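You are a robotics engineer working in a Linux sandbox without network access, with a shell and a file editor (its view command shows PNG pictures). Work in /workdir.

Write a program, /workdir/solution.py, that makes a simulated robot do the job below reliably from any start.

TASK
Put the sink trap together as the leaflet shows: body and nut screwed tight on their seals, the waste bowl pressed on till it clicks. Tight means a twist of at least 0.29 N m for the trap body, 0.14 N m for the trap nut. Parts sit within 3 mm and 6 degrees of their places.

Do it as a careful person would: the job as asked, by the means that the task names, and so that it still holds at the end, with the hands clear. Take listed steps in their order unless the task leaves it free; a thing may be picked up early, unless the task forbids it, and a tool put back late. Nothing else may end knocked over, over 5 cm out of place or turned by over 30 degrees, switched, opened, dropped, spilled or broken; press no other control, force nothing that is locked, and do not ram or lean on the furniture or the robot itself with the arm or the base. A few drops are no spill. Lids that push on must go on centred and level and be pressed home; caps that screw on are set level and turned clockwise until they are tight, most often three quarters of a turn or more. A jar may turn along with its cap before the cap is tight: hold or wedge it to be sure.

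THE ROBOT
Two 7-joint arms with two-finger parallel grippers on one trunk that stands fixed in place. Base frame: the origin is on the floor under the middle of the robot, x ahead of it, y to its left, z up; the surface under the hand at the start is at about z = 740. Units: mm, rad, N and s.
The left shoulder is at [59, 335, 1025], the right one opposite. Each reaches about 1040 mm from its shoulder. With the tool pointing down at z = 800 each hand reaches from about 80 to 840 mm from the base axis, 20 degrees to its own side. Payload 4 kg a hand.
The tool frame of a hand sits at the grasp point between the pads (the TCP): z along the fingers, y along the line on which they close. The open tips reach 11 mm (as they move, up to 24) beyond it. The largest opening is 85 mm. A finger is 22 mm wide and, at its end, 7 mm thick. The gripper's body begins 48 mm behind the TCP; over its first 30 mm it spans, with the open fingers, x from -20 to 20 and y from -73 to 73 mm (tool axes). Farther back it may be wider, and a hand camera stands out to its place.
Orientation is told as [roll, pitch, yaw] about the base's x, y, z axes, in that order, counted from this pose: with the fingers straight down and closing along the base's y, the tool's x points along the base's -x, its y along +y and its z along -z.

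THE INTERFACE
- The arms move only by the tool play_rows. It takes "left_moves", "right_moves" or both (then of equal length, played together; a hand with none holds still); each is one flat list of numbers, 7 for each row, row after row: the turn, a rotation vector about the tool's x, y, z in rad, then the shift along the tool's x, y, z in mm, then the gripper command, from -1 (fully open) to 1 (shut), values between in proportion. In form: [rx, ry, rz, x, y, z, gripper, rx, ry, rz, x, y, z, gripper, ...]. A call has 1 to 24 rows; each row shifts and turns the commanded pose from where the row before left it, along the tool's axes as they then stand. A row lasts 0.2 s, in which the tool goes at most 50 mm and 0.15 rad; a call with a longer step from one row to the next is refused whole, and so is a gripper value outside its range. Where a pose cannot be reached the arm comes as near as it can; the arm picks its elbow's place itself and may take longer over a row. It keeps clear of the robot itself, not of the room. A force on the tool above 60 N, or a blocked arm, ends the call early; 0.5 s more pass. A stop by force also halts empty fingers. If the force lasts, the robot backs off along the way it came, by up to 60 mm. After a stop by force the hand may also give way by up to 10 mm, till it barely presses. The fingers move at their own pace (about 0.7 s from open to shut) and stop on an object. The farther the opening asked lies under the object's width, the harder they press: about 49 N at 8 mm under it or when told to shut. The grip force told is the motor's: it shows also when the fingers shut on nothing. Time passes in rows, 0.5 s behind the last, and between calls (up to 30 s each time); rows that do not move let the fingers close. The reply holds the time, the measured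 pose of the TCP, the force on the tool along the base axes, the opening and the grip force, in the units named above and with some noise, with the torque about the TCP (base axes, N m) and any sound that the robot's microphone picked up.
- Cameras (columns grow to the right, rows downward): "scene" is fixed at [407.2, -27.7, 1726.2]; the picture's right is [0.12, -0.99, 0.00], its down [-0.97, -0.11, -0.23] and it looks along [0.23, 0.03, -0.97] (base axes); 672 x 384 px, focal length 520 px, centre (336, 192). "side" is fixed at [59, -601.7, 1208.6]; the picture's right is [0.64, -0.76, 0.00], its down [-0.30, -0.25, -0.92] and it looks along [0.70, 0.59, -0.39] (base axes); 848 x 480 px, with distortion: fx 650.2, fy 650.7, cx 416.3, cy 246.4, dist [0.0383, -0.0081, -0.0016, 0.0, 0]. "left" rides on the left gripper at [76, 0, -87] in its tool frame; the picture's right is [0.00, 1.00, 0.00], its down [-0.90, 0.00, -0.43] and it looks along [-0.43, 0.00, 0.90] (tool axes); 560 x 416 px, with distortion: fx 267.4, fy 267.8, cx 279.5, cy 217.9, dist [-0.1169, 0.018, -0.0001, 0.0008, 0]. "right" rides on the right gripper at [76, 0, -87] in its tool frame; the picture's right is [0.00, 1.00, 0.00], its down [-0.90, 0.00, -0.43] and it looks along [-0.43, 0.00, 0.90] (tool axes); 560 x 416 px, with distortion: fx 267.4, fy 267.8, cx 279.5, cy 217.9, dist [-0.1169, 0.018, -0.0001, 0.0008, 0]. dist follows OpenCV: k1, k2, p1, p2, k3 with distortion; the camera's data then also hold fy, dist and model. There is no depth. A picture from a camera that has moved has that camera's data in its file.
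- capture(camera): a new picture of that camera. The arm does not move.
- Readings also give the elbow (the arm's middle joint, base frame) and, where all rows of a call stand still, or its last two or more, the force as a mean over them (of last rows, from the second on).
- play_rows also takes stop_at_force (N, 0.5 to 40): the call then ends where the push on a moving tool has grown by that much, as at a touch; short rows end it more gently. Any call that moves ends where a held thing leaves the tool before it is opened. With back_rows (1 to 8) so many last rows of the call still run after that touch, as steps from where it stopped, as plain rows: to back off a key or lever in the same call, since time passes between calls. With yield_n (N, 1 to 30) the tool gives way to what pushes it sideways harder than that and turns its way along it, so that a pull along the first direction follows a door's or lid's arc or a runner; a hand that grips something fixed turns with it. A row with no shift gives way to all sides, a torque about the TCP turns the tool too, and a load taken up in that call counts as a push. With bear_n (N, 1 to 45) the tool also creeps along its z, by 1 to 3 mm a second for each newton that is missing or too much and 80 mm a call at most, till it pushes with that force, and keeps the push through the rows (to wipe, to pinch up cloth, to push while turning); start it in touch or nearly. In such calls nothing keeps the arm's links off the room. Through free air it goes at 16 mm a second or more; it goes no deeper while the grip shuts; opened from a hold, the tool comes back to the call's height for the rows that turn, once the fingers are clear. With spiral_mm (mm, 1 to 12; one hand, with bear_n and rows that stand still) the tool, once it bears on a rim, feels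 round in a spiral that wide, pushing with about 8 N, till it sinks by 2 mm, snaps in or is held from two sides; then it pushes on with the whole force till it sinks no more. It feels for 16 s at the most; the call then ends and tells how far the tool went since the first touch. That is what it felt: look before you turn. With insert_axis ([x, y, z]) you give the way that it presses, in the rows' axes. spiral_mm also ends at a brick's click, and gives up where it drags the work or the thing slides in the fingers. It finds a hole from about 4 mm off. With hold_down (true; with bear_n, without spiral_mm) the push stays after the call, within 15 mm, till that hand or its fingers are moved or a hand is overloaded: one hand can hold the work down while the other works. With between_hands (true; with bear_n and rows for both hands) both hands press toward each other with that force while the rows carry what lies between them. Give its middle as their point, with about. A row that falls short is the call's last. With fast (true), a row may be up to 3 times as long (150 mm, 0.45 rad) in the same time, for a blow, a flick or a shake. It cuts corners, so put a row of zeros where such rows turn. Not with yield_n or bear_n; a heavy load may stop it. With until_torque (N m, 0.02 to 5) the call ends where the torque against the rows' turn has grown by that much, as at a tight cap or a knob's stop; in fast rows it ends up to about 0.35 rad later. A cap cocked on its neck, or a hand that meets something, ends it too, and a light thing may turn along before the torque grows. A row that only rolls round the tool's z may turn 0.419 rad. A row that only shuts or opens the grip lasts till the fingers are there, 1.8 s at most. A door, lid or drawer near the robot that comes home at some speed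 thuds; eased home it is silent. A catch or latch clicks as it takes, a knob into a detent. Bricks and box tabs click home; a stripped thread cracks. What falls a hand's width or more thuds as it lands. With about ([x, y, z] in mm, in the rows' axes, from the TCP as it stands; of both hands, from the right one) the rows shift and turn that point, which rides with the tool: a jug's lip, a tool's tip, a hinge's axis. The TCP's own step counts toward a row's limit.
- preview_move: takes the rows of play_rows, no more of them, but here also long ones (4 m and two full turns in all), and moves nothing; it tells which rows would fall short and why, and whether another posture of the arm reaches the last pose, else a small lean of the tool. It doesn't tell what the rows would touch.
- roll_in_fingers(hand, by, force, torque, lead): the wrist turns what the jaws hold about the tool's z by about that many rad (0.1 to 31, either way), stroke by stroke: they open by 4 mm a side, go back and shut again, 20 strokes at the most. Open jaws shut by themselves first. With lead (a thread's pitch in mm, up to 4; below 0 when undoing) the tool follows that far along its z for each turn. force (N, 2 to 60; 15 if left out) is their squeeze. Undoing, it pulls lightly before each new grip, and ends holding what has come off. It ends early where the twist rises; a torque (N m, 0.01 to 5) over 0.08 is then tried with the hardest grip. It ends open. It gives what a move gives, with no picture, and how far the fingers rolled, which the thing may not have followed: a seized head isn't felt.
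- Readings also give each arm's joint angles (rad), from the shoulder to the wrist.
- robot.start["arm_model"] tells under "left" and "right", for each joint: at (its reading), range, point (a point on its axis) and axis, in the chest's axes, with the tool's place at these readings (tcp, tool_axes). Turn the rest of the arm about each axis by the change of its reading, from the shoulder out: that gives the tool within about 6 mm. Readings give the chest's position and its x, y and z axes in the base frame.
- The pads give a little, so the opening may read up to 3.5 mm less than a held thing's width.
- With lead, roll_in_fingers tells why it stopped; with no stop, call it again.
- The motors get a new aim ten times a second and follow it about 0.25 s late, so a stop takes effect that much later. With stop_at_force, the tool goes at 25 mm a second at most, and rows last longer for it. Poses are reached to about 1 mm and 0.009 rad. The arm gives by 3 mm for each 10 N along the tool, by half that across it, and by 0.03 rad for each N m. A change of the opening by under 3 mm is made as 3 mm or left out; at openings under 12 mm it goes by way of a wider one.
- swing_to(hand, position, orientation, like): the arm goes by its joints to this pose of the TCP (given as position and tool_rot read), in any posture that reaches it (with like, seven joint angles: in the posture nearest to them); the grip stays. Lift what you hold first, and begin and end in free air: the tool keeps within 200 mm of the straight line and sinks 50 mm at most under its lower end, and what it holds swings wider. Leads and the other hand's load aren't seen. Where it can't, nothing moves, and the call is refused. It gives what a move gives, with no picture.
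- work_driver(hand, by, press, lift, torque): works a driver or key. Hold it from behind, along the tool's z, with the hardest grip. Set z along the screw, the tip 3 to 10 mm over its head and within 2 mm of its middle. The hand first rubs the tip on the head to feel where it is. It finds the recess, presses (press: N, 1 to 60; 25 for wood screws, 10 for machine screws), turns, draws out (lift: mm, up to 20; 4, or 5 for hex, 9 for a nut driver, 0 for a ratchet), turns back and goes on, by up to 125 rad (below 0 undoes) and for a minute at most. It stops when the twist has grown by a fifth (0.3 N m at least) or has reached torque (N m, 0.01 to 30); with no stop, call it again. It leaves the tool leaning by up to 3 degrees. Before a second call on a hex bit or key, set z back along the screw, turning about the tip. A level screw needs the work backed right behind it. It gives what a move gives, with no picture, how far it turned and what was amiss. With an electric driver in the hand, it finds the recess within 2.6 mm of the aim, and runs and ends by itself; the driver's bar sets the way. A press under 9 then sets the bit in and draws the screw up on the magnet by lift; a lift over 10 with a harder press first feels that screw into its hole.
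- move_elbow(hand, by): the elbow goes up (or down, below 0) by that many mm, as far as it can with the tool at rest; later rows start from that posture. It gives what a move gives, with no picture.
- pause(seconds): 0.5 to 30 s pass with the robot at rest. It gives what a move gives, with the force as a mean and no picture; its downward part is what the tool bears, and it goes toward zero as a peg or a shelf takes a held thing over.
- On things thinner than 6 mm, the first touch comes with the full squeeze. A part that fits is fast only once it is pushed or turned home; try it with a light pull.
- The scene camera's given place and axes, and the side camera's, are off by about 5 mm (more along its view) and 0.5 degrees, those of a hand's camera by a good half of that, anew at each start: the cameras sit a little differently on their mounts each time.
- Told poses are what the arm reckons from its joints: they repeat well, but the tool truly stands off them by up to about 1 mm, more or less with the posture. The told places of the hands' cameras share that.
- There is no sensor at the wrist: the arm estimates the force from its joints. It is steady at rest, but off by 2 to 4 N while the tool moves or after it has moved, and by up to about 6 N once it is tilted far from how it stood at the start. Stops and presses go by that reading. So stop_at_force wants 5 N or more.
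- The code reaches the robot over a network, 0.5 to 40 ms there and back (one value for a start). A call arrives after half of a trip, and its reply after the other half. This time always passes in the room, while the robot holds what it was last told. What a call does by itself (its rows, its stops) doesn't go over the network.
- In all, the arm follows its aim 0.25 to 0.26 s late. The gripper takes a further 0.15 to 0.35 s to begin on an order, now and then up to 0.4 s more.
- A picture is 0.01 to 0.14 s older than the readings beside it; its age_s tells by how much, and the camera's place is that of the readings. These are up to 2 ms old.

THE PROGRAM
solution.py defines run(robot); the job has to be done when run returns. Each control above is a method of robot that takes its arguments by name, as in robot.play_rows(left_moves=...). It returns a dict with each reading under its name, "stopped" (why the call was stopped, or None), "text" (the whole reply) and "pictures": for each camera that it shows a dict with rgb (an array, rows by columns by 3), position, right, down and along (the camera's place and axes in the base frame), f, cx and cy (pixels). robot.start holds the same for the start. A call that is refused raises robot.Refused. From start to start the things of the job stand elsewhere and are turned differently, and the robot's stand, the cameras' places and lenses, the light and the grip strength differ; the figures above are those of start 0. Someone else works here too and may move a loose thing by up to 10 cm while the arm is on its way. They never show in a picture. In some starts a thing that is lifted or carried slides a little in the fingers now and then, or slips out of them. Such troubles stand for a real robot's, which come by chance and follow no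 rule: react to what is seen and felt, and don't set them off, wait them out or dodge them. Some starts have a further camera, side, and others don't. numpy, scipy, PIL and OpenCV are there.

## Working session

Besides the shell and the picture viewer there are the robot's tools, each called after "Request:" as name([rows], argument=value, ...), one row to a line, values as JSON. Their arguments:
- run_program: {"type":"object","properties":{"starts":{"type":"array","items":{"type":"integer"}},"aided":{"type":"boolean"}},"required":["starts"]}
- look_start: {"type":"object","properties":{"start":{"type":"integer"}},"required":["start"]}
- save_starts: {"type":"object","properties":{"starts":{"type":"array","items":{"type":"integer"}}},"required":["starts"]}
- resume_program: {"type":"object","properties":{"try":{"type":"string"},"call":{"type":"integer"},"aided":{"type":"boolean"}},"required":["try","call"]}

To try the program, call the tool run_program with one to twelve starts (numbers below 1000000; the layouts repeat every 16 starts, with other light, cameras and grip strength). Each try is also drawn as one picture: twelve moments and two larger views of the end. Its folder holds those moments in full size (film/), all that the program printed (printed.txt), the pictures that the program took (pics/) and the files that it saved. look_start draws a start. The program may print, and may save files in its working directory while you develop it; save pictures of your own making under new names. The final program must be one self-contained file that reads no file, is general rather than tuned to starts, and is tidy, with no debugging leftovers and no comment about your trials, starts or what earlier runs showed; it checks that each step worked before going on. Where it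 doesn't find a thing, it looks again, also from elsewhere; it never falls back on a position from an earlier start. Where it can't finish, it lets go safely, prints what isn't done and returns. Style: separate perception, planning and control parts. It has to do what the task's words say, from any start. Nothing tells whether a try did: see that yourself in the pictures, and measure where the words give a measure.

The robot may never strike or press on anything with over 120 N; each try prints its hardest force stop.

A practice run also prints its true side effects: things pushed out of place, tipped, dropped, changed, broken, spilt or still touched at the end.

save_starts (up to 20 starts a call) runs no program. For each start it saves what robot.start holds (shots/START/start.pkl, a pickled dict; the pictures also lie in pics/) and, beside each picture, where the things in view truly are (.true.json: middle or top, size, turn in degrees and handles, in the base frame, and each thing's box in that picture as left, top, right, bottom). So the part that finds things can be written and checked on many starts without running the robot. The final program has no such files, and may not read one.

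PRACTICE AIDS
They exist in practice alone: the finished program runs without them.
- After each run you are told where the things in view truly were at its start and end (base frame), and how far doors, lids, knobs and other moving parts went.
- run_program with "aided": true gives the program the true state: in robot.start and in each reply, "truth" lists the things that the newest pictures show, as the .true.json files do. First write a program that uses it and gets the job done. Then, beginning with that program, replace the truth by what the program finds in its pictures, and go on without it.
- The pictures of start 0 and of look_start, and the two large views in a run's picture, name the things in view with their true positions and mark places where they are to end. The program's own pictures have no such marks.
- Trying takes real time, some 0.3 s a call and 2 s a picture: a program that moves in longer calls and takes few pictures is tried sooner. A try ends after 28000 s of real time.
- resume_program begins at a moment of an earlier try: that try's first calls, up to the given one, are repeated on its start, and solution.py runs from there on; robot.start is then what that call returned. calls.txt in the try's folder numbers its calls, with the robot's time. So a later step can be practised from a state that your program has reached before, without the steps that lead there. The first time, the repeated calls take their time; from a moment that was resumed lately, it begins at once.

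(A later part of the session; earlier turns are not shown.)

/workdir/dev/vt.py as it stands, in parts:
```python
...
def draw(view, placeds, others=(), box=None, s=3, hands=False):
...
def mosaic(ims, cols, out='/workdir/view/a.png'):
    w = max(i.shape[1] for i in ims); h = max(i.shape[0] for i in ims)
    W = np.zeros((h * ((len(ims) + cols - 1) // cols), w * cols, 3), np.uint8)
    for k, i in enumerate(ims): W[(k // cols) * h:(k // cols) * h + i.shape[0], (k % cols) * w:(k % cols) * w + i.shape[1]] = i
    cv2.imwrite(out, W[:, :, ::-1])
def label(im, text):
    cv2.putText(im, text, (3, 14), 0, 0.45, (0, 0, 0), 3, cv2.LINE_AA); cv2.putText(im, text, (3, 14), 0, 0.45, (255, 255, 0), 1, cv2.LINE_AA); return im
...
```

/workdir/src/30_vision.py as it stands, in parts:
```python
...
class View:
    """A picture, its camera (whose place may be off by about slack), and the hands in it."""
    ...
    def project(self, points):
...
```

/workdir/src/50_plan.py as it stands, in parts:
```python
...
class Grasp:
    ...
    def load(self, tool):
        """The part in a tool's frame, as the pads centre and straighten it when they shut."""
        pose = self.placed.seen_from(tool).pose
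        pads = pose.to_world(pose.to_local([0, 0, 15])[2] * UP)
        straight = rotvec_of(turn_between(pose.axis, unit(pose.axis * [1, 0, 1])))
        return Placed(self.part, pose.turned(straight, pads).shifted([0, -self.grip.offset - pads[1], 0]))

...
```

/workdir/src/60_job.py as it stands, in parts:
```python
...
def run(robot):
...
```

```bash
cd /workdir; cat dev/vt.py; cat dev/sf.py
```

```text
import sys, glob, pickle, json, time, os
src = ''.join(open(f).read() for f in sorted(glob.glob('/workdir/src/[0-9]*.py')))
exec(compile(src, 'sol', 'exec'))
np.set_printoptions(suppress=True, linewidth=200, precision=2)
BY = {p.name: p for p in PARTS}
def load013(f):
    d = pickle.load(open(f, 'rb'))
    v = View(d['pic'], [Gripper(Pose(d['p'], d['R']), d['gap'])]); v.raw = d['pic']['rgb']
    return v, d['truth']
def rep_hands(rep):
    return [Gripper(Pose(rep[h + '_position'], Rotation.from_euler('xyz', rep[h + '_tool_rot']).as_matrix() @ FINGERS_DOWN), rep[h + '_finger_gap']) for h in ('left', 'right')]
def truth_pose(t):
    c = np.array(t['centre'], float); yaw = np.radians(t['yaw']); part = BY[t['name']]
    z = t['foot_top_z'][0]
    if part is BODY: c -= 13.5 * level(yaw)
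    return Placed(part, upright(c[0], c[1], z, yaw))
def draw(view, placeds, others=(), box=None, s=3, hands=False):
    im = np.clip(getattr(view, 'raw', view.rgb), 0, 255).astype(np.uint8)
    if box is None:
        uv = np.concatenate([view.project(p.skin) for p in placeds]); c = (uv.min(0) + uv.max(0)) / 2; r = (uv.max(0) - uv.min(0)).max() / 2 + 15
        box = (c[0] - r, c[1] - r, 2 * r, 2 * r); s = s / (2 * r) if s > 20 else s
    x0, y0, w, h = box
    M = np.array([[s, 0, -x0 * s], [0, s, -y0 * s]], float)
    im = cv2.warpAffine(im, M, (int(round(w * s)), int(round(h * s))), flags=cv2.INTER_CUBIC)
    for p in placeds:
        e = view.edges(p, [o for o in [*others, *placeds] if o is not p])
        if not len(e.local): continue
        uv = view.project(p.pose.to_world(e.local))
        off, cert = view.find_edges(p.part.tone, uv, e.normals, 2)
        for q, o, c, wt in zip(uv, off, cert, e.weights):
            q = (q - [x0, y0]) * s
            col = (0, 255, 0) if c * np.exp(-(o / 1.2) ** 2) > 0.4 else (255, 0, 255)
            cv2.circle(im, (int(q[0] * 16), int(q[1] * 16)), 20 if wt > 0.45 else 12, col, -1, cv2.LINE_AA, 4)
    if hands:
        for g in view.hands:
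            for lo, hi in g.boxes(False):
                for a in range(3):
                    for i in (0, 1):
                        for j in (0, 1):
                            P = np.zeros((12, 3)); P[:, a] = np.linspace(lo[a], hi[a], 12); P[:, (a + 1) % 3] = (lo, hi)[i][(a + 1) % 3]; P[:, (a + 2) % 3] = (lo, hi)[j][(a + 2) % 3]
                            P = g.pose.to_world(P); P = P[view.camera.to_local(P)[:, 2] > 15]
                            if len(P) > 1: cv2.polylines(im, [((view.project(P) - [x0, y0]) * s).astype(np.int32)], False, (0, 255, 255), 1)
    return im
def mosaic(ims, cols, out='/workdir/view/a.png'):
    w = max(i.shape[1] for i in ims); h = max(i.shape[0] for i in ims)
    W = np.zeros((h * ((len(ims) + cols - 1) // cols), w * cols, 3), np.uint8)
    for k, i in enumerate(ims): W[(k // cols) * h:(k // cols) * h + i.shape[0], (k % cols) * w:(k % cols) * w + i.shape[1]] = i
    cv2.imwrite(out, W[:, :, ::-1])
def label(im, text):
    cv2.putText(im, text, (3, 14), 0, 0.45, (0, 0, 0), 3, cv2.LINE_AA); cv2.putText(im, text, (3, 14), 0, 0.45, (255, 255, 0), 1, cv2.LINE_AA); return im
def loadv(f):
    d = pickle.load(open(f, 'rb'))
    rgb = cv2.imdecode(d['rgb'], cv2.IMREAD_UNCHANGED); p, R = d['camera']
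    pic = dict(position=p, right=R[:, 0], down=R[:, 1], along=R[:, 2], f=d['focal'][0], fy=d['focal'][1], cx=d['centre'][0], cy=d['centre'][1], dist=d['dist'], rgb=rgb)
    v = View(pic, [Gripper(Pose(a, b), g) for a, b, g in d['hands']], d['slack']); v.raw = rgb; v.truth = d['truth']; v.tag = os.path.basename(f)[1:-4]
    return v
def loadfits(run):
    out = []; f = open(f'{run}/fits.pkl', 'rb')
    while True:
        try: name, tags, S = pickle.load(f)
        except EOFError: return out
        out.append((name, tags, [Sighting(Placed(BY[n] if isinstance(n, str) else assembly(tuple(BY[q] for q in n)), Pose(p, R)), s) for (n, p, R), s in S]))
def _dec(x):
    if isinstance(x, tuple) and x[0] == 'Placed': return Placed(BY[x[1]] if isinstance(x[1], str) else assembly(tuple(BY[q] for q in x[1])), Pose(x[2], x[3]))
    if isinstance(x, tuple) and x[0] == 'Pose': return Pose(x[1], x[2])
    if isinstance(x, tuple) and x[0] == 'Part': return BY[x[1]]
    if isinstance(x, list): return [_dec(q) for q in x]
    return x
def loadargs(run):
    out = []; f = open(f'{run}/args.pkl', 'rb')
    while True:
        try: name, tags, a, k = pickle.load(f)
        except EOFError: return out
        out.append((name, tags, _dec(a), {q: _dec(w) for q, w in k.items()}))
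def terr(pl, truth):
    name = pl.part.name if pl.part.name != 'trap' else 'trap cup'
    t = truth.get(name)
    if not t: return np.full(3, np.nan), np.nan
    c = np.array(t['centre'], float); mid = pl.middle if pl.part.name != 'trap' else pl.pose.p + [0, 0, 27]
    if name == 'trap body': mid = pl.pose.to_world([13.5, 0, 37])
    return mid - c, t['tilt']
"""sf.py run call... : zoomed pictures (raw and with edges) of the last thing in the fit that ends with that call"""
exec(open('/workdir/dev/vt.py').read())
run = glob.glob('/workdir/runs/' + sys.argv[1])[0]; F = loadfits(run); ims = []
for a in sys.argv[2:]:
    n, tags, S = [f for f in F if any(int(t[:-1]) == int(a) for t in f[1])][-1]
    P = [s.placed for s in S]
    for t in tags[:2]:
        v = loadv(f'{run}/v{t}.pkl'); c = v.project(P[-1].middle); r = max(np.abs(v.project(P[-1].skin) - c).max() + 15, 40)
        box = (c[0] - r, c[1] - r, 2 * r, 2 * r); s = 360 / (2 * r)
        ims += [label(draw(v, [], box=box, s=s), t), label(draw(v, P, box=box, s=s), ' '.join(f'{q.score:.2f}' for q in S))]
mosaic(ims, 4)
```

```bash
cd /workdir; cat > dev/pics.py <<'EOF'
"""pics.py run n... : crops of the program's own pictures round the top of the trap"""
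exec(open('/workdir/dev/vt.py').read())
def loadpic(run, n):
    f = glob.glob(f'/workdir/runs/{run}/pics/{int(n):03d}_*.png')[0]; d = json.load(open(f[:-4] + '.json'))
    d['rgb'] = cv2.imread(f)[:, :, ::-1].copy(); v = View(d); v.raw = d['rgb']; v.tag = os.path.basename(f)[:-4]; return v
if __name__ == '__main__':
    ims = []; z = 880; r = 60; cols = 6
    for a in sys.argv[1:]:
        if '_' in a: run = a; continue
        if a[0] == 'z': z = float(a[1:]); continue
        if a[0] == 'r': r = float(a[1:]); continue
        v = loadpic(run, a); c = v.project(np.array([420., 0, z]))
        ims.append(label(draw(v, [], box=(c[0] - r, c[1] - r, 2 * r, 2 * r), s=130 / r), run[-3:] + ' ' + v.tag))
    mosaic(ims, cols)
EOF
python3 dev/pics.py z890 r90 055_start104 327 332 349 363 377 389 055_start105 320 326 345 359 376 388 408 055_start107 345 350 369 385 398 404
```

```text
(no output)
```

View /workdir/view/a.png

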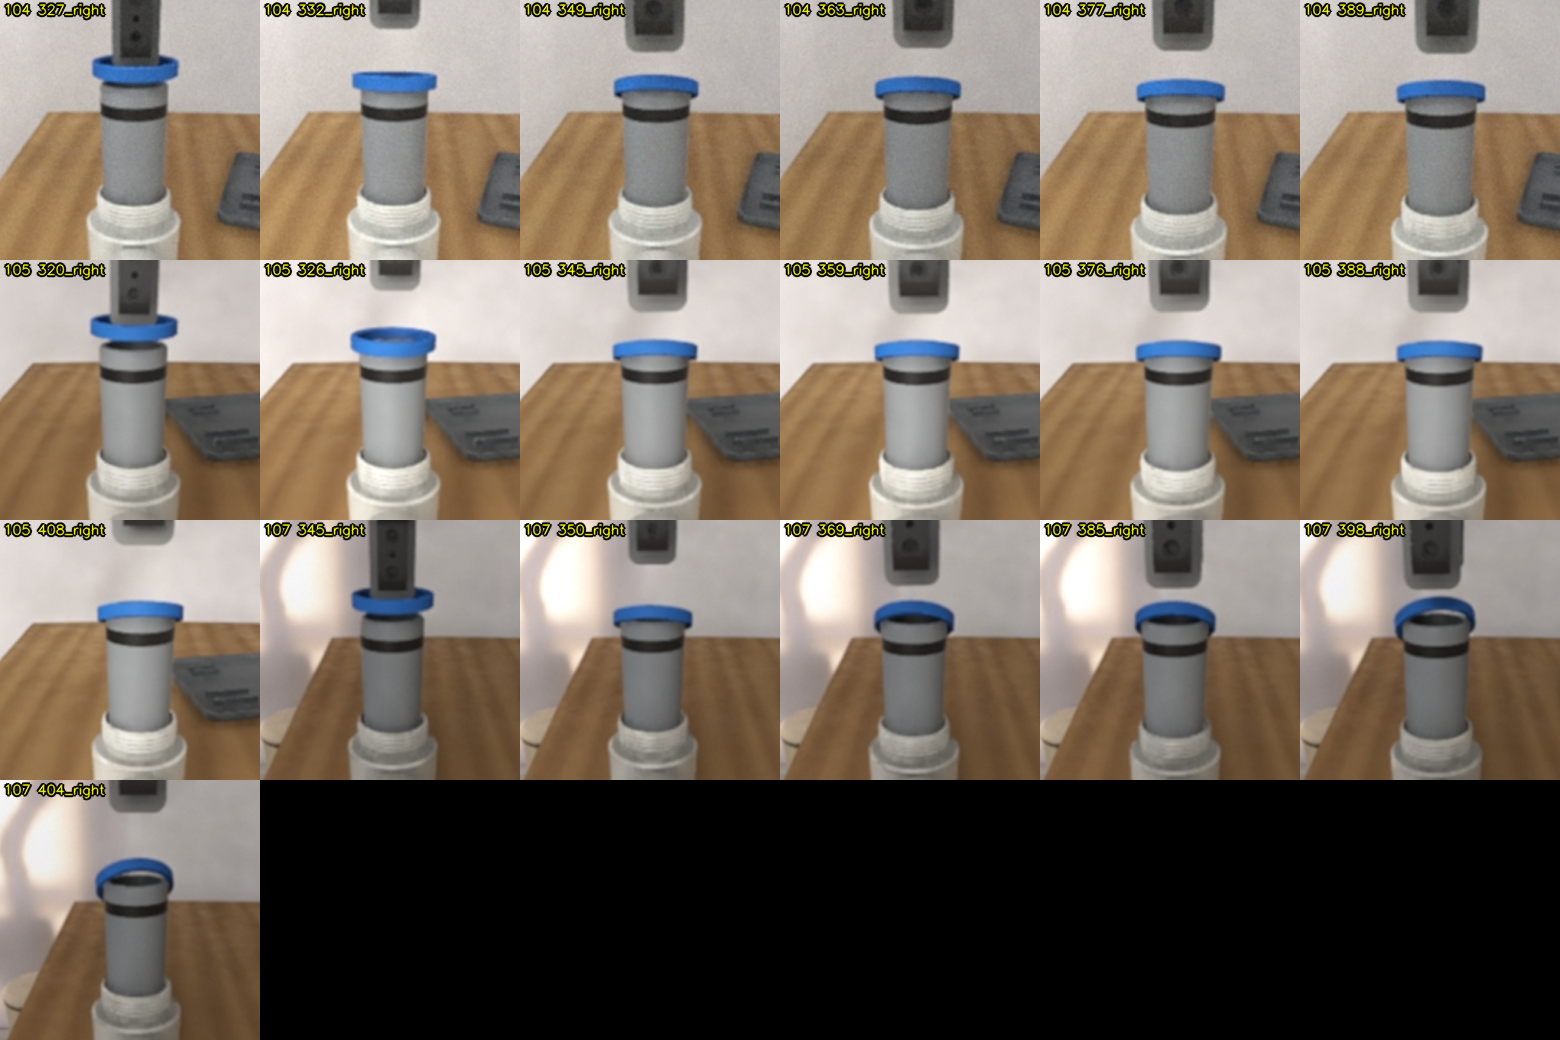

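```bash
cd /workdir; python3 dev/pics.py z908 r75 055_start104 316 326 331 348 362 376 055_start105 315 319 325 344 358 375 055_start107 337 344 349 368 384 397
```

```text
(no output)
```

View /workdir/view/a.png

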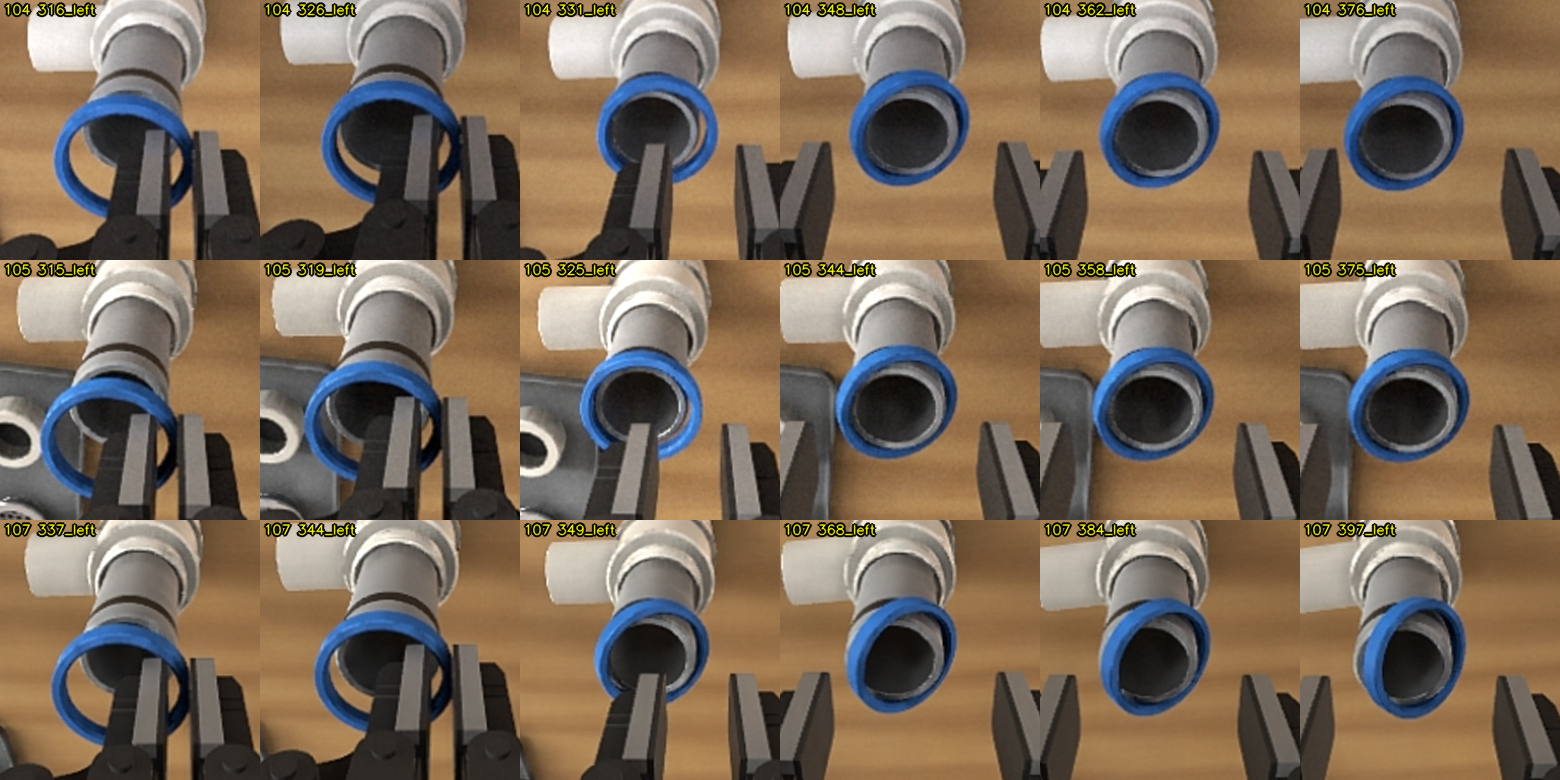

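```bash
cd /workdir; for r in runs/043* runs/044*; do echo "== $r"; awk '/===== fit_pipe_seal/{p=1} /===== fit_nut/{p=0} p' $r/log.txt | grep "and_load\|and_rider" | tail -n 6 | sed 's/sp-[0-9]*//; s/tilt0.0 //' | cut -c1-175 | tail -n 4; done
```

```text
== runs/043_start16
[332  511.6]   _and_load 331l,332r 1.1s: trap 0.62 [419.1  -1.1 739.9]  err[ 0.1 -0.1 -0.1] tt0 || seal 0.60 [418.9  -1.2 924.9] tilt1.2 err[-0.1 -0.1 -0.3] tt1
[337  515.0]   _and_load 336l,337r 1.2s: trap 0.63 [419.7  -1.4 740. ]  err[ 0.7 -0.4  0. ] tt0 || seal 0.64 [419.9  -0.7 913.7] tilt0.5 err[ 0.8  0.4 -0.5] tt1
[344  521.7]   and_rider 343l,344r 1.2s: trap 0.65 [419.2  -1.1 740. ]  err[ 0.2 -0.1 -0. ] tt0 || seal 0.78 [419.   -1.1 908.9] tilt1.0 err[ 1.  -0.1 -1.3] tt1
[357  539.6]   and_rider 356l,357r 0.6s: trap 0.67 [419.5  -1.4 739.9]  err[ 0.5 -0.4 -0.1] tt0 || seal 0.73 [419.6  -2.  853.7] tilt2.5 err[ 0.5  0.1 -1.5] tt0
== runs/043_start17
[314  496.4]   _and_load 313l,314r 0.9s: trap 0.64 [419.5   0.8 740. ]  err[-0.5  0.8 -0. ] tt0 || seal 0.62 [419.9   0.3 924.5] tilt0.3 err[-0.1  0.4 -0.7] tt1
[317  498.4]   _and_load 316l,317r 1.0s: trap 0.62 [419.3   0.8 740. ]  err[-0.7  0.8 -0. ] tt0 || seal 0.65 [419.2   0.5 915.1] tilt0.6 err[ 0.2  0.5 -0.1] tt1
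[322  503.3]   and_rider 321l,322r 0.7s: trap 0.64 [419.    0.9 739.9]  err[-1.   0.9 -0.1] tt0 || seal 0.69 [419.    0.1 909.5] tilt0.4 err[-1.   1.1 -0.7] tt1
[336  523.8]   and_rider 335l,336r 3.2s: trap 0.63 [419.   -0.2 739.9]  err[ 0.  -0.2 -0.1] tt0 || seal 0.68 [419.2  -0.6 855. ] tilt2.6 err[-0.7  0.3 -0.2] tt0
== runs/043_start18
[267  423.2]   _and_load 266l,267r 0.9s: trap 0.66 [422.1  -1.1 739.9]  err[ 0.1 -1.1 -0.1] tt0 || seal 0.58 [421.8  -0.7 924.7] tilt0.6 err[-0.2  0.3 -0.5] tt0
[275  428.7]   _and_load 274l,275r 1.0s: trap 0.63 [422.1  -0.9 739.9]  err[ 0.1 -0.9 -0.1] tt0 || seal 0.60 [422.2  -0.7 915.3] tilt0.8 err[0.2 0.3 0.1] tt1
[280  433.5]   and_rider 279l,280r 0.7s: trap 0.64 [422.   -0.7 739.9]  err[-0.  -0.7 -0.1] tt0 || seal 0.74 [421.9  -0.7 908.9] tilt0.8 err[-0.1  0.3 -1.3] tt1
[294  453.8]   and_rider 293l,294r 1.0s: trap 0.70 [422.3  -0.5 739.9]  err[ 0.3 -0.5 -0.1] tt0 || seal 0.67 [422.4  -0.8 853.9] tilt2.1 err[-0.6  0.3 -1.3] tt0
== runs/043_start19
[293  466.7]   _and_load 292l,293r 1.0s: trap 0.65 [421.9  -0.3 740. ]  err[ 0.9 -1.3  0. ] tt0 || seal 0.64 [421.6  -1.3 924.3] tilt1.2 err[ 0.6 -1.2 -0.9] tt1
[297  469.4]   _and_load 296l,297r 1.4s: trap 0.63 [422.2  -0.3 740.1]  err[ 1.2 -1.3  0.1] tt0 || seal 0.69 [422.3  -0.6 915. ] tilt0.1 err[ 0.3 -0.6 -1.2] tt1
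[302  474.2]   and_rider 301l,302r 0.6s: trap 0.65 [422.  -0. 740.]  err[ 1. -1. -0.] tt0 || seal 0.80 [421.9   0.5 908.5] tilt4.5 err[ 0.9 -0.7 -0.7] tt4
[315  493.5]   and_rider 314l,315r 1.0s: trap 0.68 [422.   -0.6 739.9]  err[ 1.  -0.6 -0.1] tt0 || seal 0.73 [422.1  -1.3 854. ] tilt1.4 err[ 0.1 -0.2 -1.2] tt0
== runs/043_start20
[289  458.9]   _and_load 288l,289r 0.8s: trap 0.63 [419.5  -0.3 739.8]  err[-0.5 -0.3 -0.2] tt0 || seal 0.61 [419.7  -0.2 924.3] tilt0.4 err[-0.3  0.8 -0.9] tt0
[292  460.8]   _and_load 291l,292r 1.1s: trap 0.64 [419.4  -0.4 739.9]  err[-0.6 -0.4 -0.1] tt0 || seal 0.64 [419.4  -0.2 913.4] tilt0.5 err[ 0.4  0.8 -0.8] tt1
[297  465.4]   and_rider 296l,297r 0.9s: trap 0.65 [419.4  -0.2 739.8]  err[-0.6 -0.2 -0.2] tt0 || seal 0.73 [419.3   0.  908.9] tilt0.4 err[-0.7  0.  -1.3] tt1
[311  483.8]   and_rider 310l,311r 0.7s: trap 0.69 [419.9  -1.  739.8]  err[-0.1  0.  -0.2] tt0 || seal 0.72 [420.1  -1.5 853.7] tilt2.5 err[ 0.   0.6 -1.5] tt0
== runs/043_start21
[322  535.8]   _and_load 321l,322r 1.3s: trap 0.67 [421.6   0.3 740. ]  err[0.6 0.3 0. ] tt0 || seal 0.66 [420.    0.8 923.4] tilt0.5 err[0.  0.7 0.2] tt0
[326  538.6]   _and_load 325l,326r 1.0s: trap 0.67 [421.6   0.1 740. ]  err[ 0.6  0.1 -0. ] tt0 || seal 0.65 [422.    0.6 915.5] tilt0.3 err[-0.   0.6  0.3] tt0
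[331  543.6]   and_rider 330l,331r 0.6s: trap 0.68 [421.4  -0.1 740. ]  err[ 0.4 -0.1 -0. ] tt0 || seal 0.77 [421.5  -1.2 908.9] tilt0.2 err[-0.5 -0.2 -0.3] tt1
[343  560.6]   and_rider 342l,343r 0.8s: trap 0.70 [421.5  -0.3 740. ]  err[-0.5 -0.3 -0. ] tt0 || seal 0.74 [421.8  -1.1 854. ] tilt1.5 err[-0.3 -0.  -1.2] tt0
== runs/043_start23
[297  491.0]   _and_load 296l,297r 1.0s: trap 0.63 [420.9  -1.9 739.8]  err[ 0.9 -0.9 -0.2] tt0 || seal 0.64 [422.3  -1.6 925.4] tilt0.7 err[ 0.3  0.4 -0.8] tt1
[302  494.6]   _and_load 301l,302r 1.0s: trap 0.63 [421.1  -1.9 739.9]  err[ 1.1 -0.9 -0.1] tt0 || seal 0.67 [421.1  -1.9 914.5] tilt0.3 err[ 1.1  0.1 -0.7] tt0
[307  499.3]   and_rider 306l,307r 0.6s: trap 0.63 [420.9  -2.1 739.8]  err[ 0.9 -1.1 -0.2] tt0 || seal 0.73 [421.   -1.9 909.1] tilt0.4 err[ 1.   0.1 -1.1] tt0
[319  516.4]   and_rider 318l,319r 0.6s: trap 0.68 [421.   -2.  739.7]  err[ 1.   0.  -0.3] tt0 || seal 0.65 [421.   -2.2 855.2] tilt3.4 err[ 0.   0.6 -0. ] tt0
== runs/043_start24
[297  459.7]   _and_load 296l,297r 0.9s: trap 0.64 [419.9  -1.8 739.9]  err[-0.1 -1.8 -0.1] tt0 || seal 0.61 [420.1  -2.7 924.8] tilt0.5 err[ 0.1 -1.6 -0.4] tt0
[300  461.7]   _and_load 299l,300r 0.8s: trap 0.62 [419.9  -2.  739.9]  err[-0.1 -2.  -0.1] tt0 || seal 0.63 [420.1  -1.9 914.4] tilt0.5 err[ 0.1 -1.9 -0.8] tt0
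[305  466.3]   and_rider 304l,305r 0.8s: trap 0.63 [419.7  -0.6 739.9]  err[-0.3 -1.6 -0.1] tt0 || seal 0.74 [420.1  -0.5 909.4] tilt0.8 err[ 0.1 -1.6 -0.8] tt0
[320  487.2]   and_rider 319l,320r 0.6s: trap 0.66 [420.2  -1.1 739.9]  err[ 0.2 -2.1 -0.1] tt0 || seal 0.70 [420.5  -1.4 855.5] tilt3.9 err[ 0.5 -1.6  0.3] tt0
== runs/043_start25
[284  455.8]   _and_load 283l,284r 1.3s: trap 0.65 [419.9  -0.2 740.1]  err[-0.1 -0.2  0.1] tt0 || seal 0.68 [419.5  -1.3 924.8] tilt0.8 err[ 0.5 -0.3 -0.4] tt0
[287  457.8]   _and_load 286l,287r 1.3s: trap 0.63 [419.5  -0.1 740. ]  err[-0.5 -0.1 -0. ] tt0 || seal 0.66 [418.9  -0.6 914.5] tilt0.4 err[-0.1 -0.6  0.3] tt1
[293  463.2]   and_rider 292l,293r 0.8s: trap 0.63 [419.9   0.8 740.1]  err[-0.1 -0.2  0.1] tt0 || seal 0.73 [420.    1.1 909.5] tilt1.0 err[-0.  -1.  -0.7] tt1
[306  482.6]   and_rider 305l,306r 1.2s: trap 0.68 [420.8  -0.5 740. ]  err[-0.2 -0.5  0. ] tt0 || seal 0.69 [420.9  -0.8 856. ] tilt4.8 err[-0.2 -0.1  0.8] tt0
== runs/043_start29
[311  500.4]   _and_load 310l,311r 1.1s: trap 0.65 [419.9   0.5 740. ]  err[-0.1  0.5 -0. ] tt0 || seal 0.68 [420.7   1.2 914.7] tilt0.4 err[-0.3  0.1 -0.5] tt0
[315  502.8]   _and_load 314l,315r 1.1s: trap 0.66 [419.9   0.6 740. ]  err[-0.1  0.6 -0. ] tt0 || seal 0.69 [420.3   0.5 916.3] tilt0.2 err[0.3 0.5 0.1] tt1
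[320  508.0]   and_rider 319l,320r 0.9s: trap 0.67 [419.9   0.6 739.9]  err[-0.1  0.6 -0.1] tt0 || seal 0.76 [420.3  -0.3 909.6] tilt0.4 err[ 0.4 -0.3 -0.6] tt1
[335  529.1]   and_rider 334l,335r 0.7s: trap 0.72 [420.   -0.2 740. ]  err[ 0.  -0.2 -0. ] tt0 || seal 0.78 [420.3  -0.5 854.3] tilt1.7 err[ 0.3  0.5 -0.9] tt0
== runs/043_start30
[313  535.8]   _and_load 312l,313r 4.0s: trap 0.61 [420.7  -0.9 740. ]  err[ 0.7 -0.9 -0. ] tt0 || seal 0.63 [420.4  -0.8 925.5] tilt0.3 err[ 0.4 -0.8 -0.7] tt0
[319  540.1]   _and_load 318l,319r 1.1s: trap 0.60 [420.5  -1.1 740. ]  err[ 0.5 -1.1  0. ] tt0 || seal 0.66 [420.9  -0.7 915.5] tilt0.5 err[ 0.9 -0.7 -0.7] tt0
[324  545.0]   and_rider 323l,324r 0.6s: trap 0.62 [420.4  -0.9 740. ]  err[ 0.4 -0.9 -0. ] tt0 || seal 0.77 [421.2  -1.6 909.2] tilt0.7 err[ 0.2 -0.6 -1. ] tt0
[343  568.8]   and_rider 342l,343r 0.7s: trap 0.65 [420.7  -1.5 739.8]  err[ 0.7 -1.5 -0.2] tt0 || seal 0.71 [421.   -1.9 855.4] tilt3.9 err[ 0.1 -1.1  0.2] tt0
== runs/043_start31
[282  445.4]   _and_load 281l,282r 1.2s: trap 0.65 [421.2   0.4 740. ]  err[1.2 0.4 0. ] tt0 || seal 0.67 [420.9   0.6 924.7] tilt0.8 err[ 0.9 -0.4 -0.5] tt0
[285  447.4]   _and_load 284l,285r 1.2s: trap 0.64 [421.2   0.5 740.1]  err[1.2 0.5 0.1] tt0 || seal 0.67 [420.8   0.6 914.8] tilt0.9 err[ 0.7  0.6 -0.4] tt0
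[290  452.1]   and_rider 289l,290r 0.8s: trap 0.68 [420.8   0.7 740. ]  err[ 0.8  0.7 -0. ] tt0 || seal 0.75 [420.1   1.  909.6] tilt0.6 err[ 1.1  0.  -0.6] tt0
[303  471.3]   and_rider 302l,303r 0.6s: trap 0.71 [420.8   0.4 740. ]  err[ 0.8  0.4 -0. ] tt0 || seal 0.75 [421.   -0.2 854.3] tilt1.8 err[-0.1  0.8 -0.9] tt0
== runs/044_start32
== runs/044_start33
[410  698.3]   _and_load 409l,410r 0.8s: trap 0.65 [420.3  -1.5 739.9]  err[ 0.3 -0.5 -0.1] tt0 || seal 0.62 [421.4  -2.  924.5] tilt1.0 err[ 0.4  0.1 -0.7] tt0
[413  700.3]   _and_load 412l,413r 0.8s: trap 0.65 [420.4  -1.6 740. ]  err[ 0.4 -0.6 -0. ] tt0 || seal 0.62 [420.7  -2.  914.3] tilt1.4 err[ 0.7 -0.9 -0.9] tt1
[418  704.9]   and_rider 417l,418r 0.5s: trap 0.65 [420.7  -1.  739.9]  err[ 0.7 -1.  -0.1] tt0 || seal 0.75 [421.1  -1.3 909. ] tilt0.8 err[ 0.2 -0.3 -1.2] tt1
[432  725.4]   and_rider 431l,432r 0.6s: trap 0.67 [421.8  -1.7 739.9]  err[ 0.8 -0.7 -0.1] tt0 || seal 0.68 [422.1  -2.  856. ] tilt4.9 err[ 0.1 -0.3  0.8] tt0
== runs/044_start34
== runs/044_start35
[406  656.5]   _and_load 405l,406r 0.8s: trap 0.61 [415.5  -2.1 740. ]  err[-0.5 -0.1 -0. ] tt0 || seal 0.65 [413.6  -2.7 924. ] tilt0.8 err[-0.4  0.3 -0.2] tt0
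[409  658.5]   _and_load 408l,409r 0.8s: trap 0.60 [415.3  -2.3 740. ]  err[-0.7 -0.3 -0. ] tt0 || seal 0.65 [415.7  -2.3 914.7] tilt0.8 err[-0.3 -0.3 -0.5] tt0
[414  663.1]   and_rider 413l,414r 0.6s: trap 0.64 [415.2  -2.5 740. ]  err[-0.8 -0.5  0. ] tt0 || seal 0.80 [415.6  -2.1 908.4] tilt4.8 err[-0.4 -0.3 -0.8] tt5
[427  681.3]   and_rider 426l,427r 0.5s: trap 0.65 [415.4  -2.4 739.9]  err[-0.6 -0.4 -0.1] tt0 || seal 0.71 [415.5  -3.1 854.1] tilt2.0 err[-0.6  0.  -1.1] tt0
== runs/044_start36
[455  769.5]   and_rider 454l,455r 0.8s: trap 0.64 [419.1  -0.5 739.9]  err[ 0.1 -0.5 -0.1] tt0 || seal 0.00 [427.   -0.5 893.8] tilt0.1 err[-360.    59.5  153.6] tt180
== runs/044_start37
== runs/044_start38
[361  586.9]   _and_load 360l,361r 0.9s: trap 0.67 [420.5   0.6 739.9]  err[ 0.5  0.6 -0.1] tt0 || seal 0.68 [419.1   1.  924. ] tilt0.4 err[ 0.1 -0.  -0.2] tt0
[369  592.6]   _and_load 368l,369r 0.8s: trap 0.66 [420.5   0.5 739.9]  err[ 0.5  0.5 -0.1] tt0 || seal 0.70 [420.6   0.7 916. ] tilt0.6 err[-0.4  0.7 -0.2] tt0
[374  597.5]   and_rider 373l,374r 0.7s: trap 0.69 [420.3   0.4 740. ]  err[ 0.3  0.4 -0. ] tt0 || seal 0.79 [420.1  -0.3 909.1] tilt0.6 err[ 0.2 -0.4 -1.1] tt0
[388  617.9]   and_rider 387l,388r 0.6s: trap 0.71 [420.9  -0.5 739.8]  err[-0.1 -0.5 -0.2] tt0 || seal 0.73 [420.9  -1.2 853.7] tilt1.9 err[-0.1 -0.1 -1.5] tt0
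== runs/044_start39
[418  675.7]   _and_load 417l,418r 0.8s: trap 0.66 [415.6  -1.8 740. ]  err[0.6 0.2 0. ] tt0 || seal 0.65 [414.3  -1.3 915.7] tilt0.5 err[ 0.3  0.7 -0.5] tt0
[422  678.1]   _and_load 421l,422r 0.8s: trap 0.65 [415.6  -1.6 740. ]  err[ 0.6  0.4 -0. ] tt0 || seal 0.65 [415.8  -1.8 916.2] tilt0.2 err[0.8 0.2 0. ] tt1
[427  683.4]   and_rider 426l,427r 0.5s: trap 0.62 [415.5  -1.5 740. ]  err[ 0.5  0.5 -0. ] tt0 || seal 0.48 [414.8  -2.1 913. ] tilt5.4 err[-0.2  0.2  2.8] tt1
[442  704.7]   and_rider 441l,442r 0.6s: trap 0.68 [415.8  -1.8 739.9]  err[-0.2  0.2 -0.1] tt0 || seal 0.67 [415.6  -2.  855.9] tilt4.4 err[0.7 0.8 0.7] tt0
== runs/044_start42
[380  599.2]   _and_load 379l,380r 0.9s: trap 0.67 [419.1  -0.5 740. ]  err[0.1 0.5 0. ] tt0 || seal 0.63 [418.5  -0.1 925.2] tilt0.9 err[-0.5 -0.1 -0. ] tt179
[383  601.2]   _and_load 382l,383r 0.8s: trap 0.68 [419.3  -0.6 740.1]  err[0.3 0.4 0.1] tt0 || seal 0.64 [419.3  -0.3 916. ] tilt0.1 err[ 0.3 -0.3 -0.2] tt180
[388  606.0]   and_rider 387l,388r 0.8s: trap 0.69 [419.1  -0.8 740. ]  err[ 0.1 -0.8  0. ] tt0 || seal 0.74 [419.6  -0.3 909.2] tilt0.6 err[-0.4 -0.3 -1. ] tt180
[402  626.3]   and_rider 401l,402r 0.5s: trap 0.73 [419.2  -0.4 740. ]  err[ 0.2 -0.4  0. ] tt0 || seal 0.76 [419.6  -0.7 854.2] tilt2.5 err[-0.4  0.4 -1. ] tt180
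== runs/044_start43
[429  703.6]   _and_load 428l,429r 1.4s: trap 0.65 [417.3  -1.3 740. ]  err[-0.7 -0.3 -0. ] tt0 || seal 0.59 [417.   -0.9 925.5] tilt1.9 err[-1.   0.2 -0.7] tt179
[437  709.3]   _and_load 436l,437r 0.8s: trap 0.63 [417.5  -1.1 739.9]  err[-0.5 -0.1 -0.1] tt0 || seal 0.61 [416.8  -1.8 915.9] tilt0.4 err[-1.2 -0.8 -0.3] tt179
[444  715.5]   and_rider 443l,444r 0.6s: trap 0.65 [417.4  -1.1 739.9]  err[-0.6 -0.1 -0.1] tt0 || seal 0.76 [417.7  -0.7 908.7] tilt2.1 err[-0.3  0.2 -0.5] tt178
[458  733.8]   and_rider 457l,458r 0.5s: trap 0.68 [417.2  -0.9 739.8]  err[-0.8 -0.9 -0.2] tt0 || seal 0.67 [417.6  -1.3 854.3] tilt1.3 err[-0.4 -0.3 -0.9] tt180
== runs/044_start44
[400  610.5]   _and_load 399l,400r 1.4s: trap 0.64 [420.8   0.3 740. ]  err[-0.2 -0.7 -0. ] tt0 || seal 0.58 [419.3  -0.5 924.6] tilt1.2 err[ 0.3 -0.5 -0.6] tt179
[405  613.9]   _and_load 404l,405r 0.8s: trap 0.64 [420.7   0.3 740. ]  err[-0.3 -0.7  0. ] tt0 || seal 0.63 [421.    0.3 914.5] tilt0.6 err[-0.   0.3 -0.7] tt178
[410  618.5]   and_rider 409l,410r 0.5s: trap 0.65 [420.4   0.5 739.9]  err[-0.6 -0.5 -0.1] tt0 || seal 0.72 [420.7   0.  909.2] tilt1.0 err[-0.2  0.  -1. ] tt179
[424  636.4]   and_rider 423l,424r 0.6s: trap 0.68 [420.7   0.1 739.9]  err[-0.3  0.1 -0.1] tt0 || seal 0.76 [421.   -0.5 853.9] tilt3.2 err[-0.1 -0.4 -1.3] tt180
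== runs/044_start47
[410  692.7]   _and_load 409l,410r 0.8s: trap 0.61 [421.4  -0.1 739.9]  err[ 0.4 -0.1 -0.1] tt0 || seal 0.62 [421.   -1.1 924.6] tilt0.5 err[ 0.  -0.1 -0.6] tt0
[413  694.7]   _and_load 412l,413r 0.8s: trap 0.61 [421.6  -0.3 740.1]  err[ 0.6 -0.3  0.1] tt0 || seal 0.64 [421.9  -0.2 913.4] tilt0.5 err[ 0.9 -0.3 -0.8] tt0
[418  699.4]   and_rider 417l,418r 0.5s: trap 0.64 [421.1   0.4 739.9]  err[ 0.1 -0.6 -0.1] tt0 || seal 0.79 [421.    0.5 908.4] tilt2.8 err[-0.   0.3 -0.8] tt3
[430  716.3]   and_rider 429l,430r 0.5s: trap 0.68 [421.1  -0.3 739.8]  err[ 0.1 -0.3 -0.2] tt0 || seal 0.71 [421.4  -0.6 854. ] tilt1.4 err[ 0.4  0.4 -1.2] tt0
```

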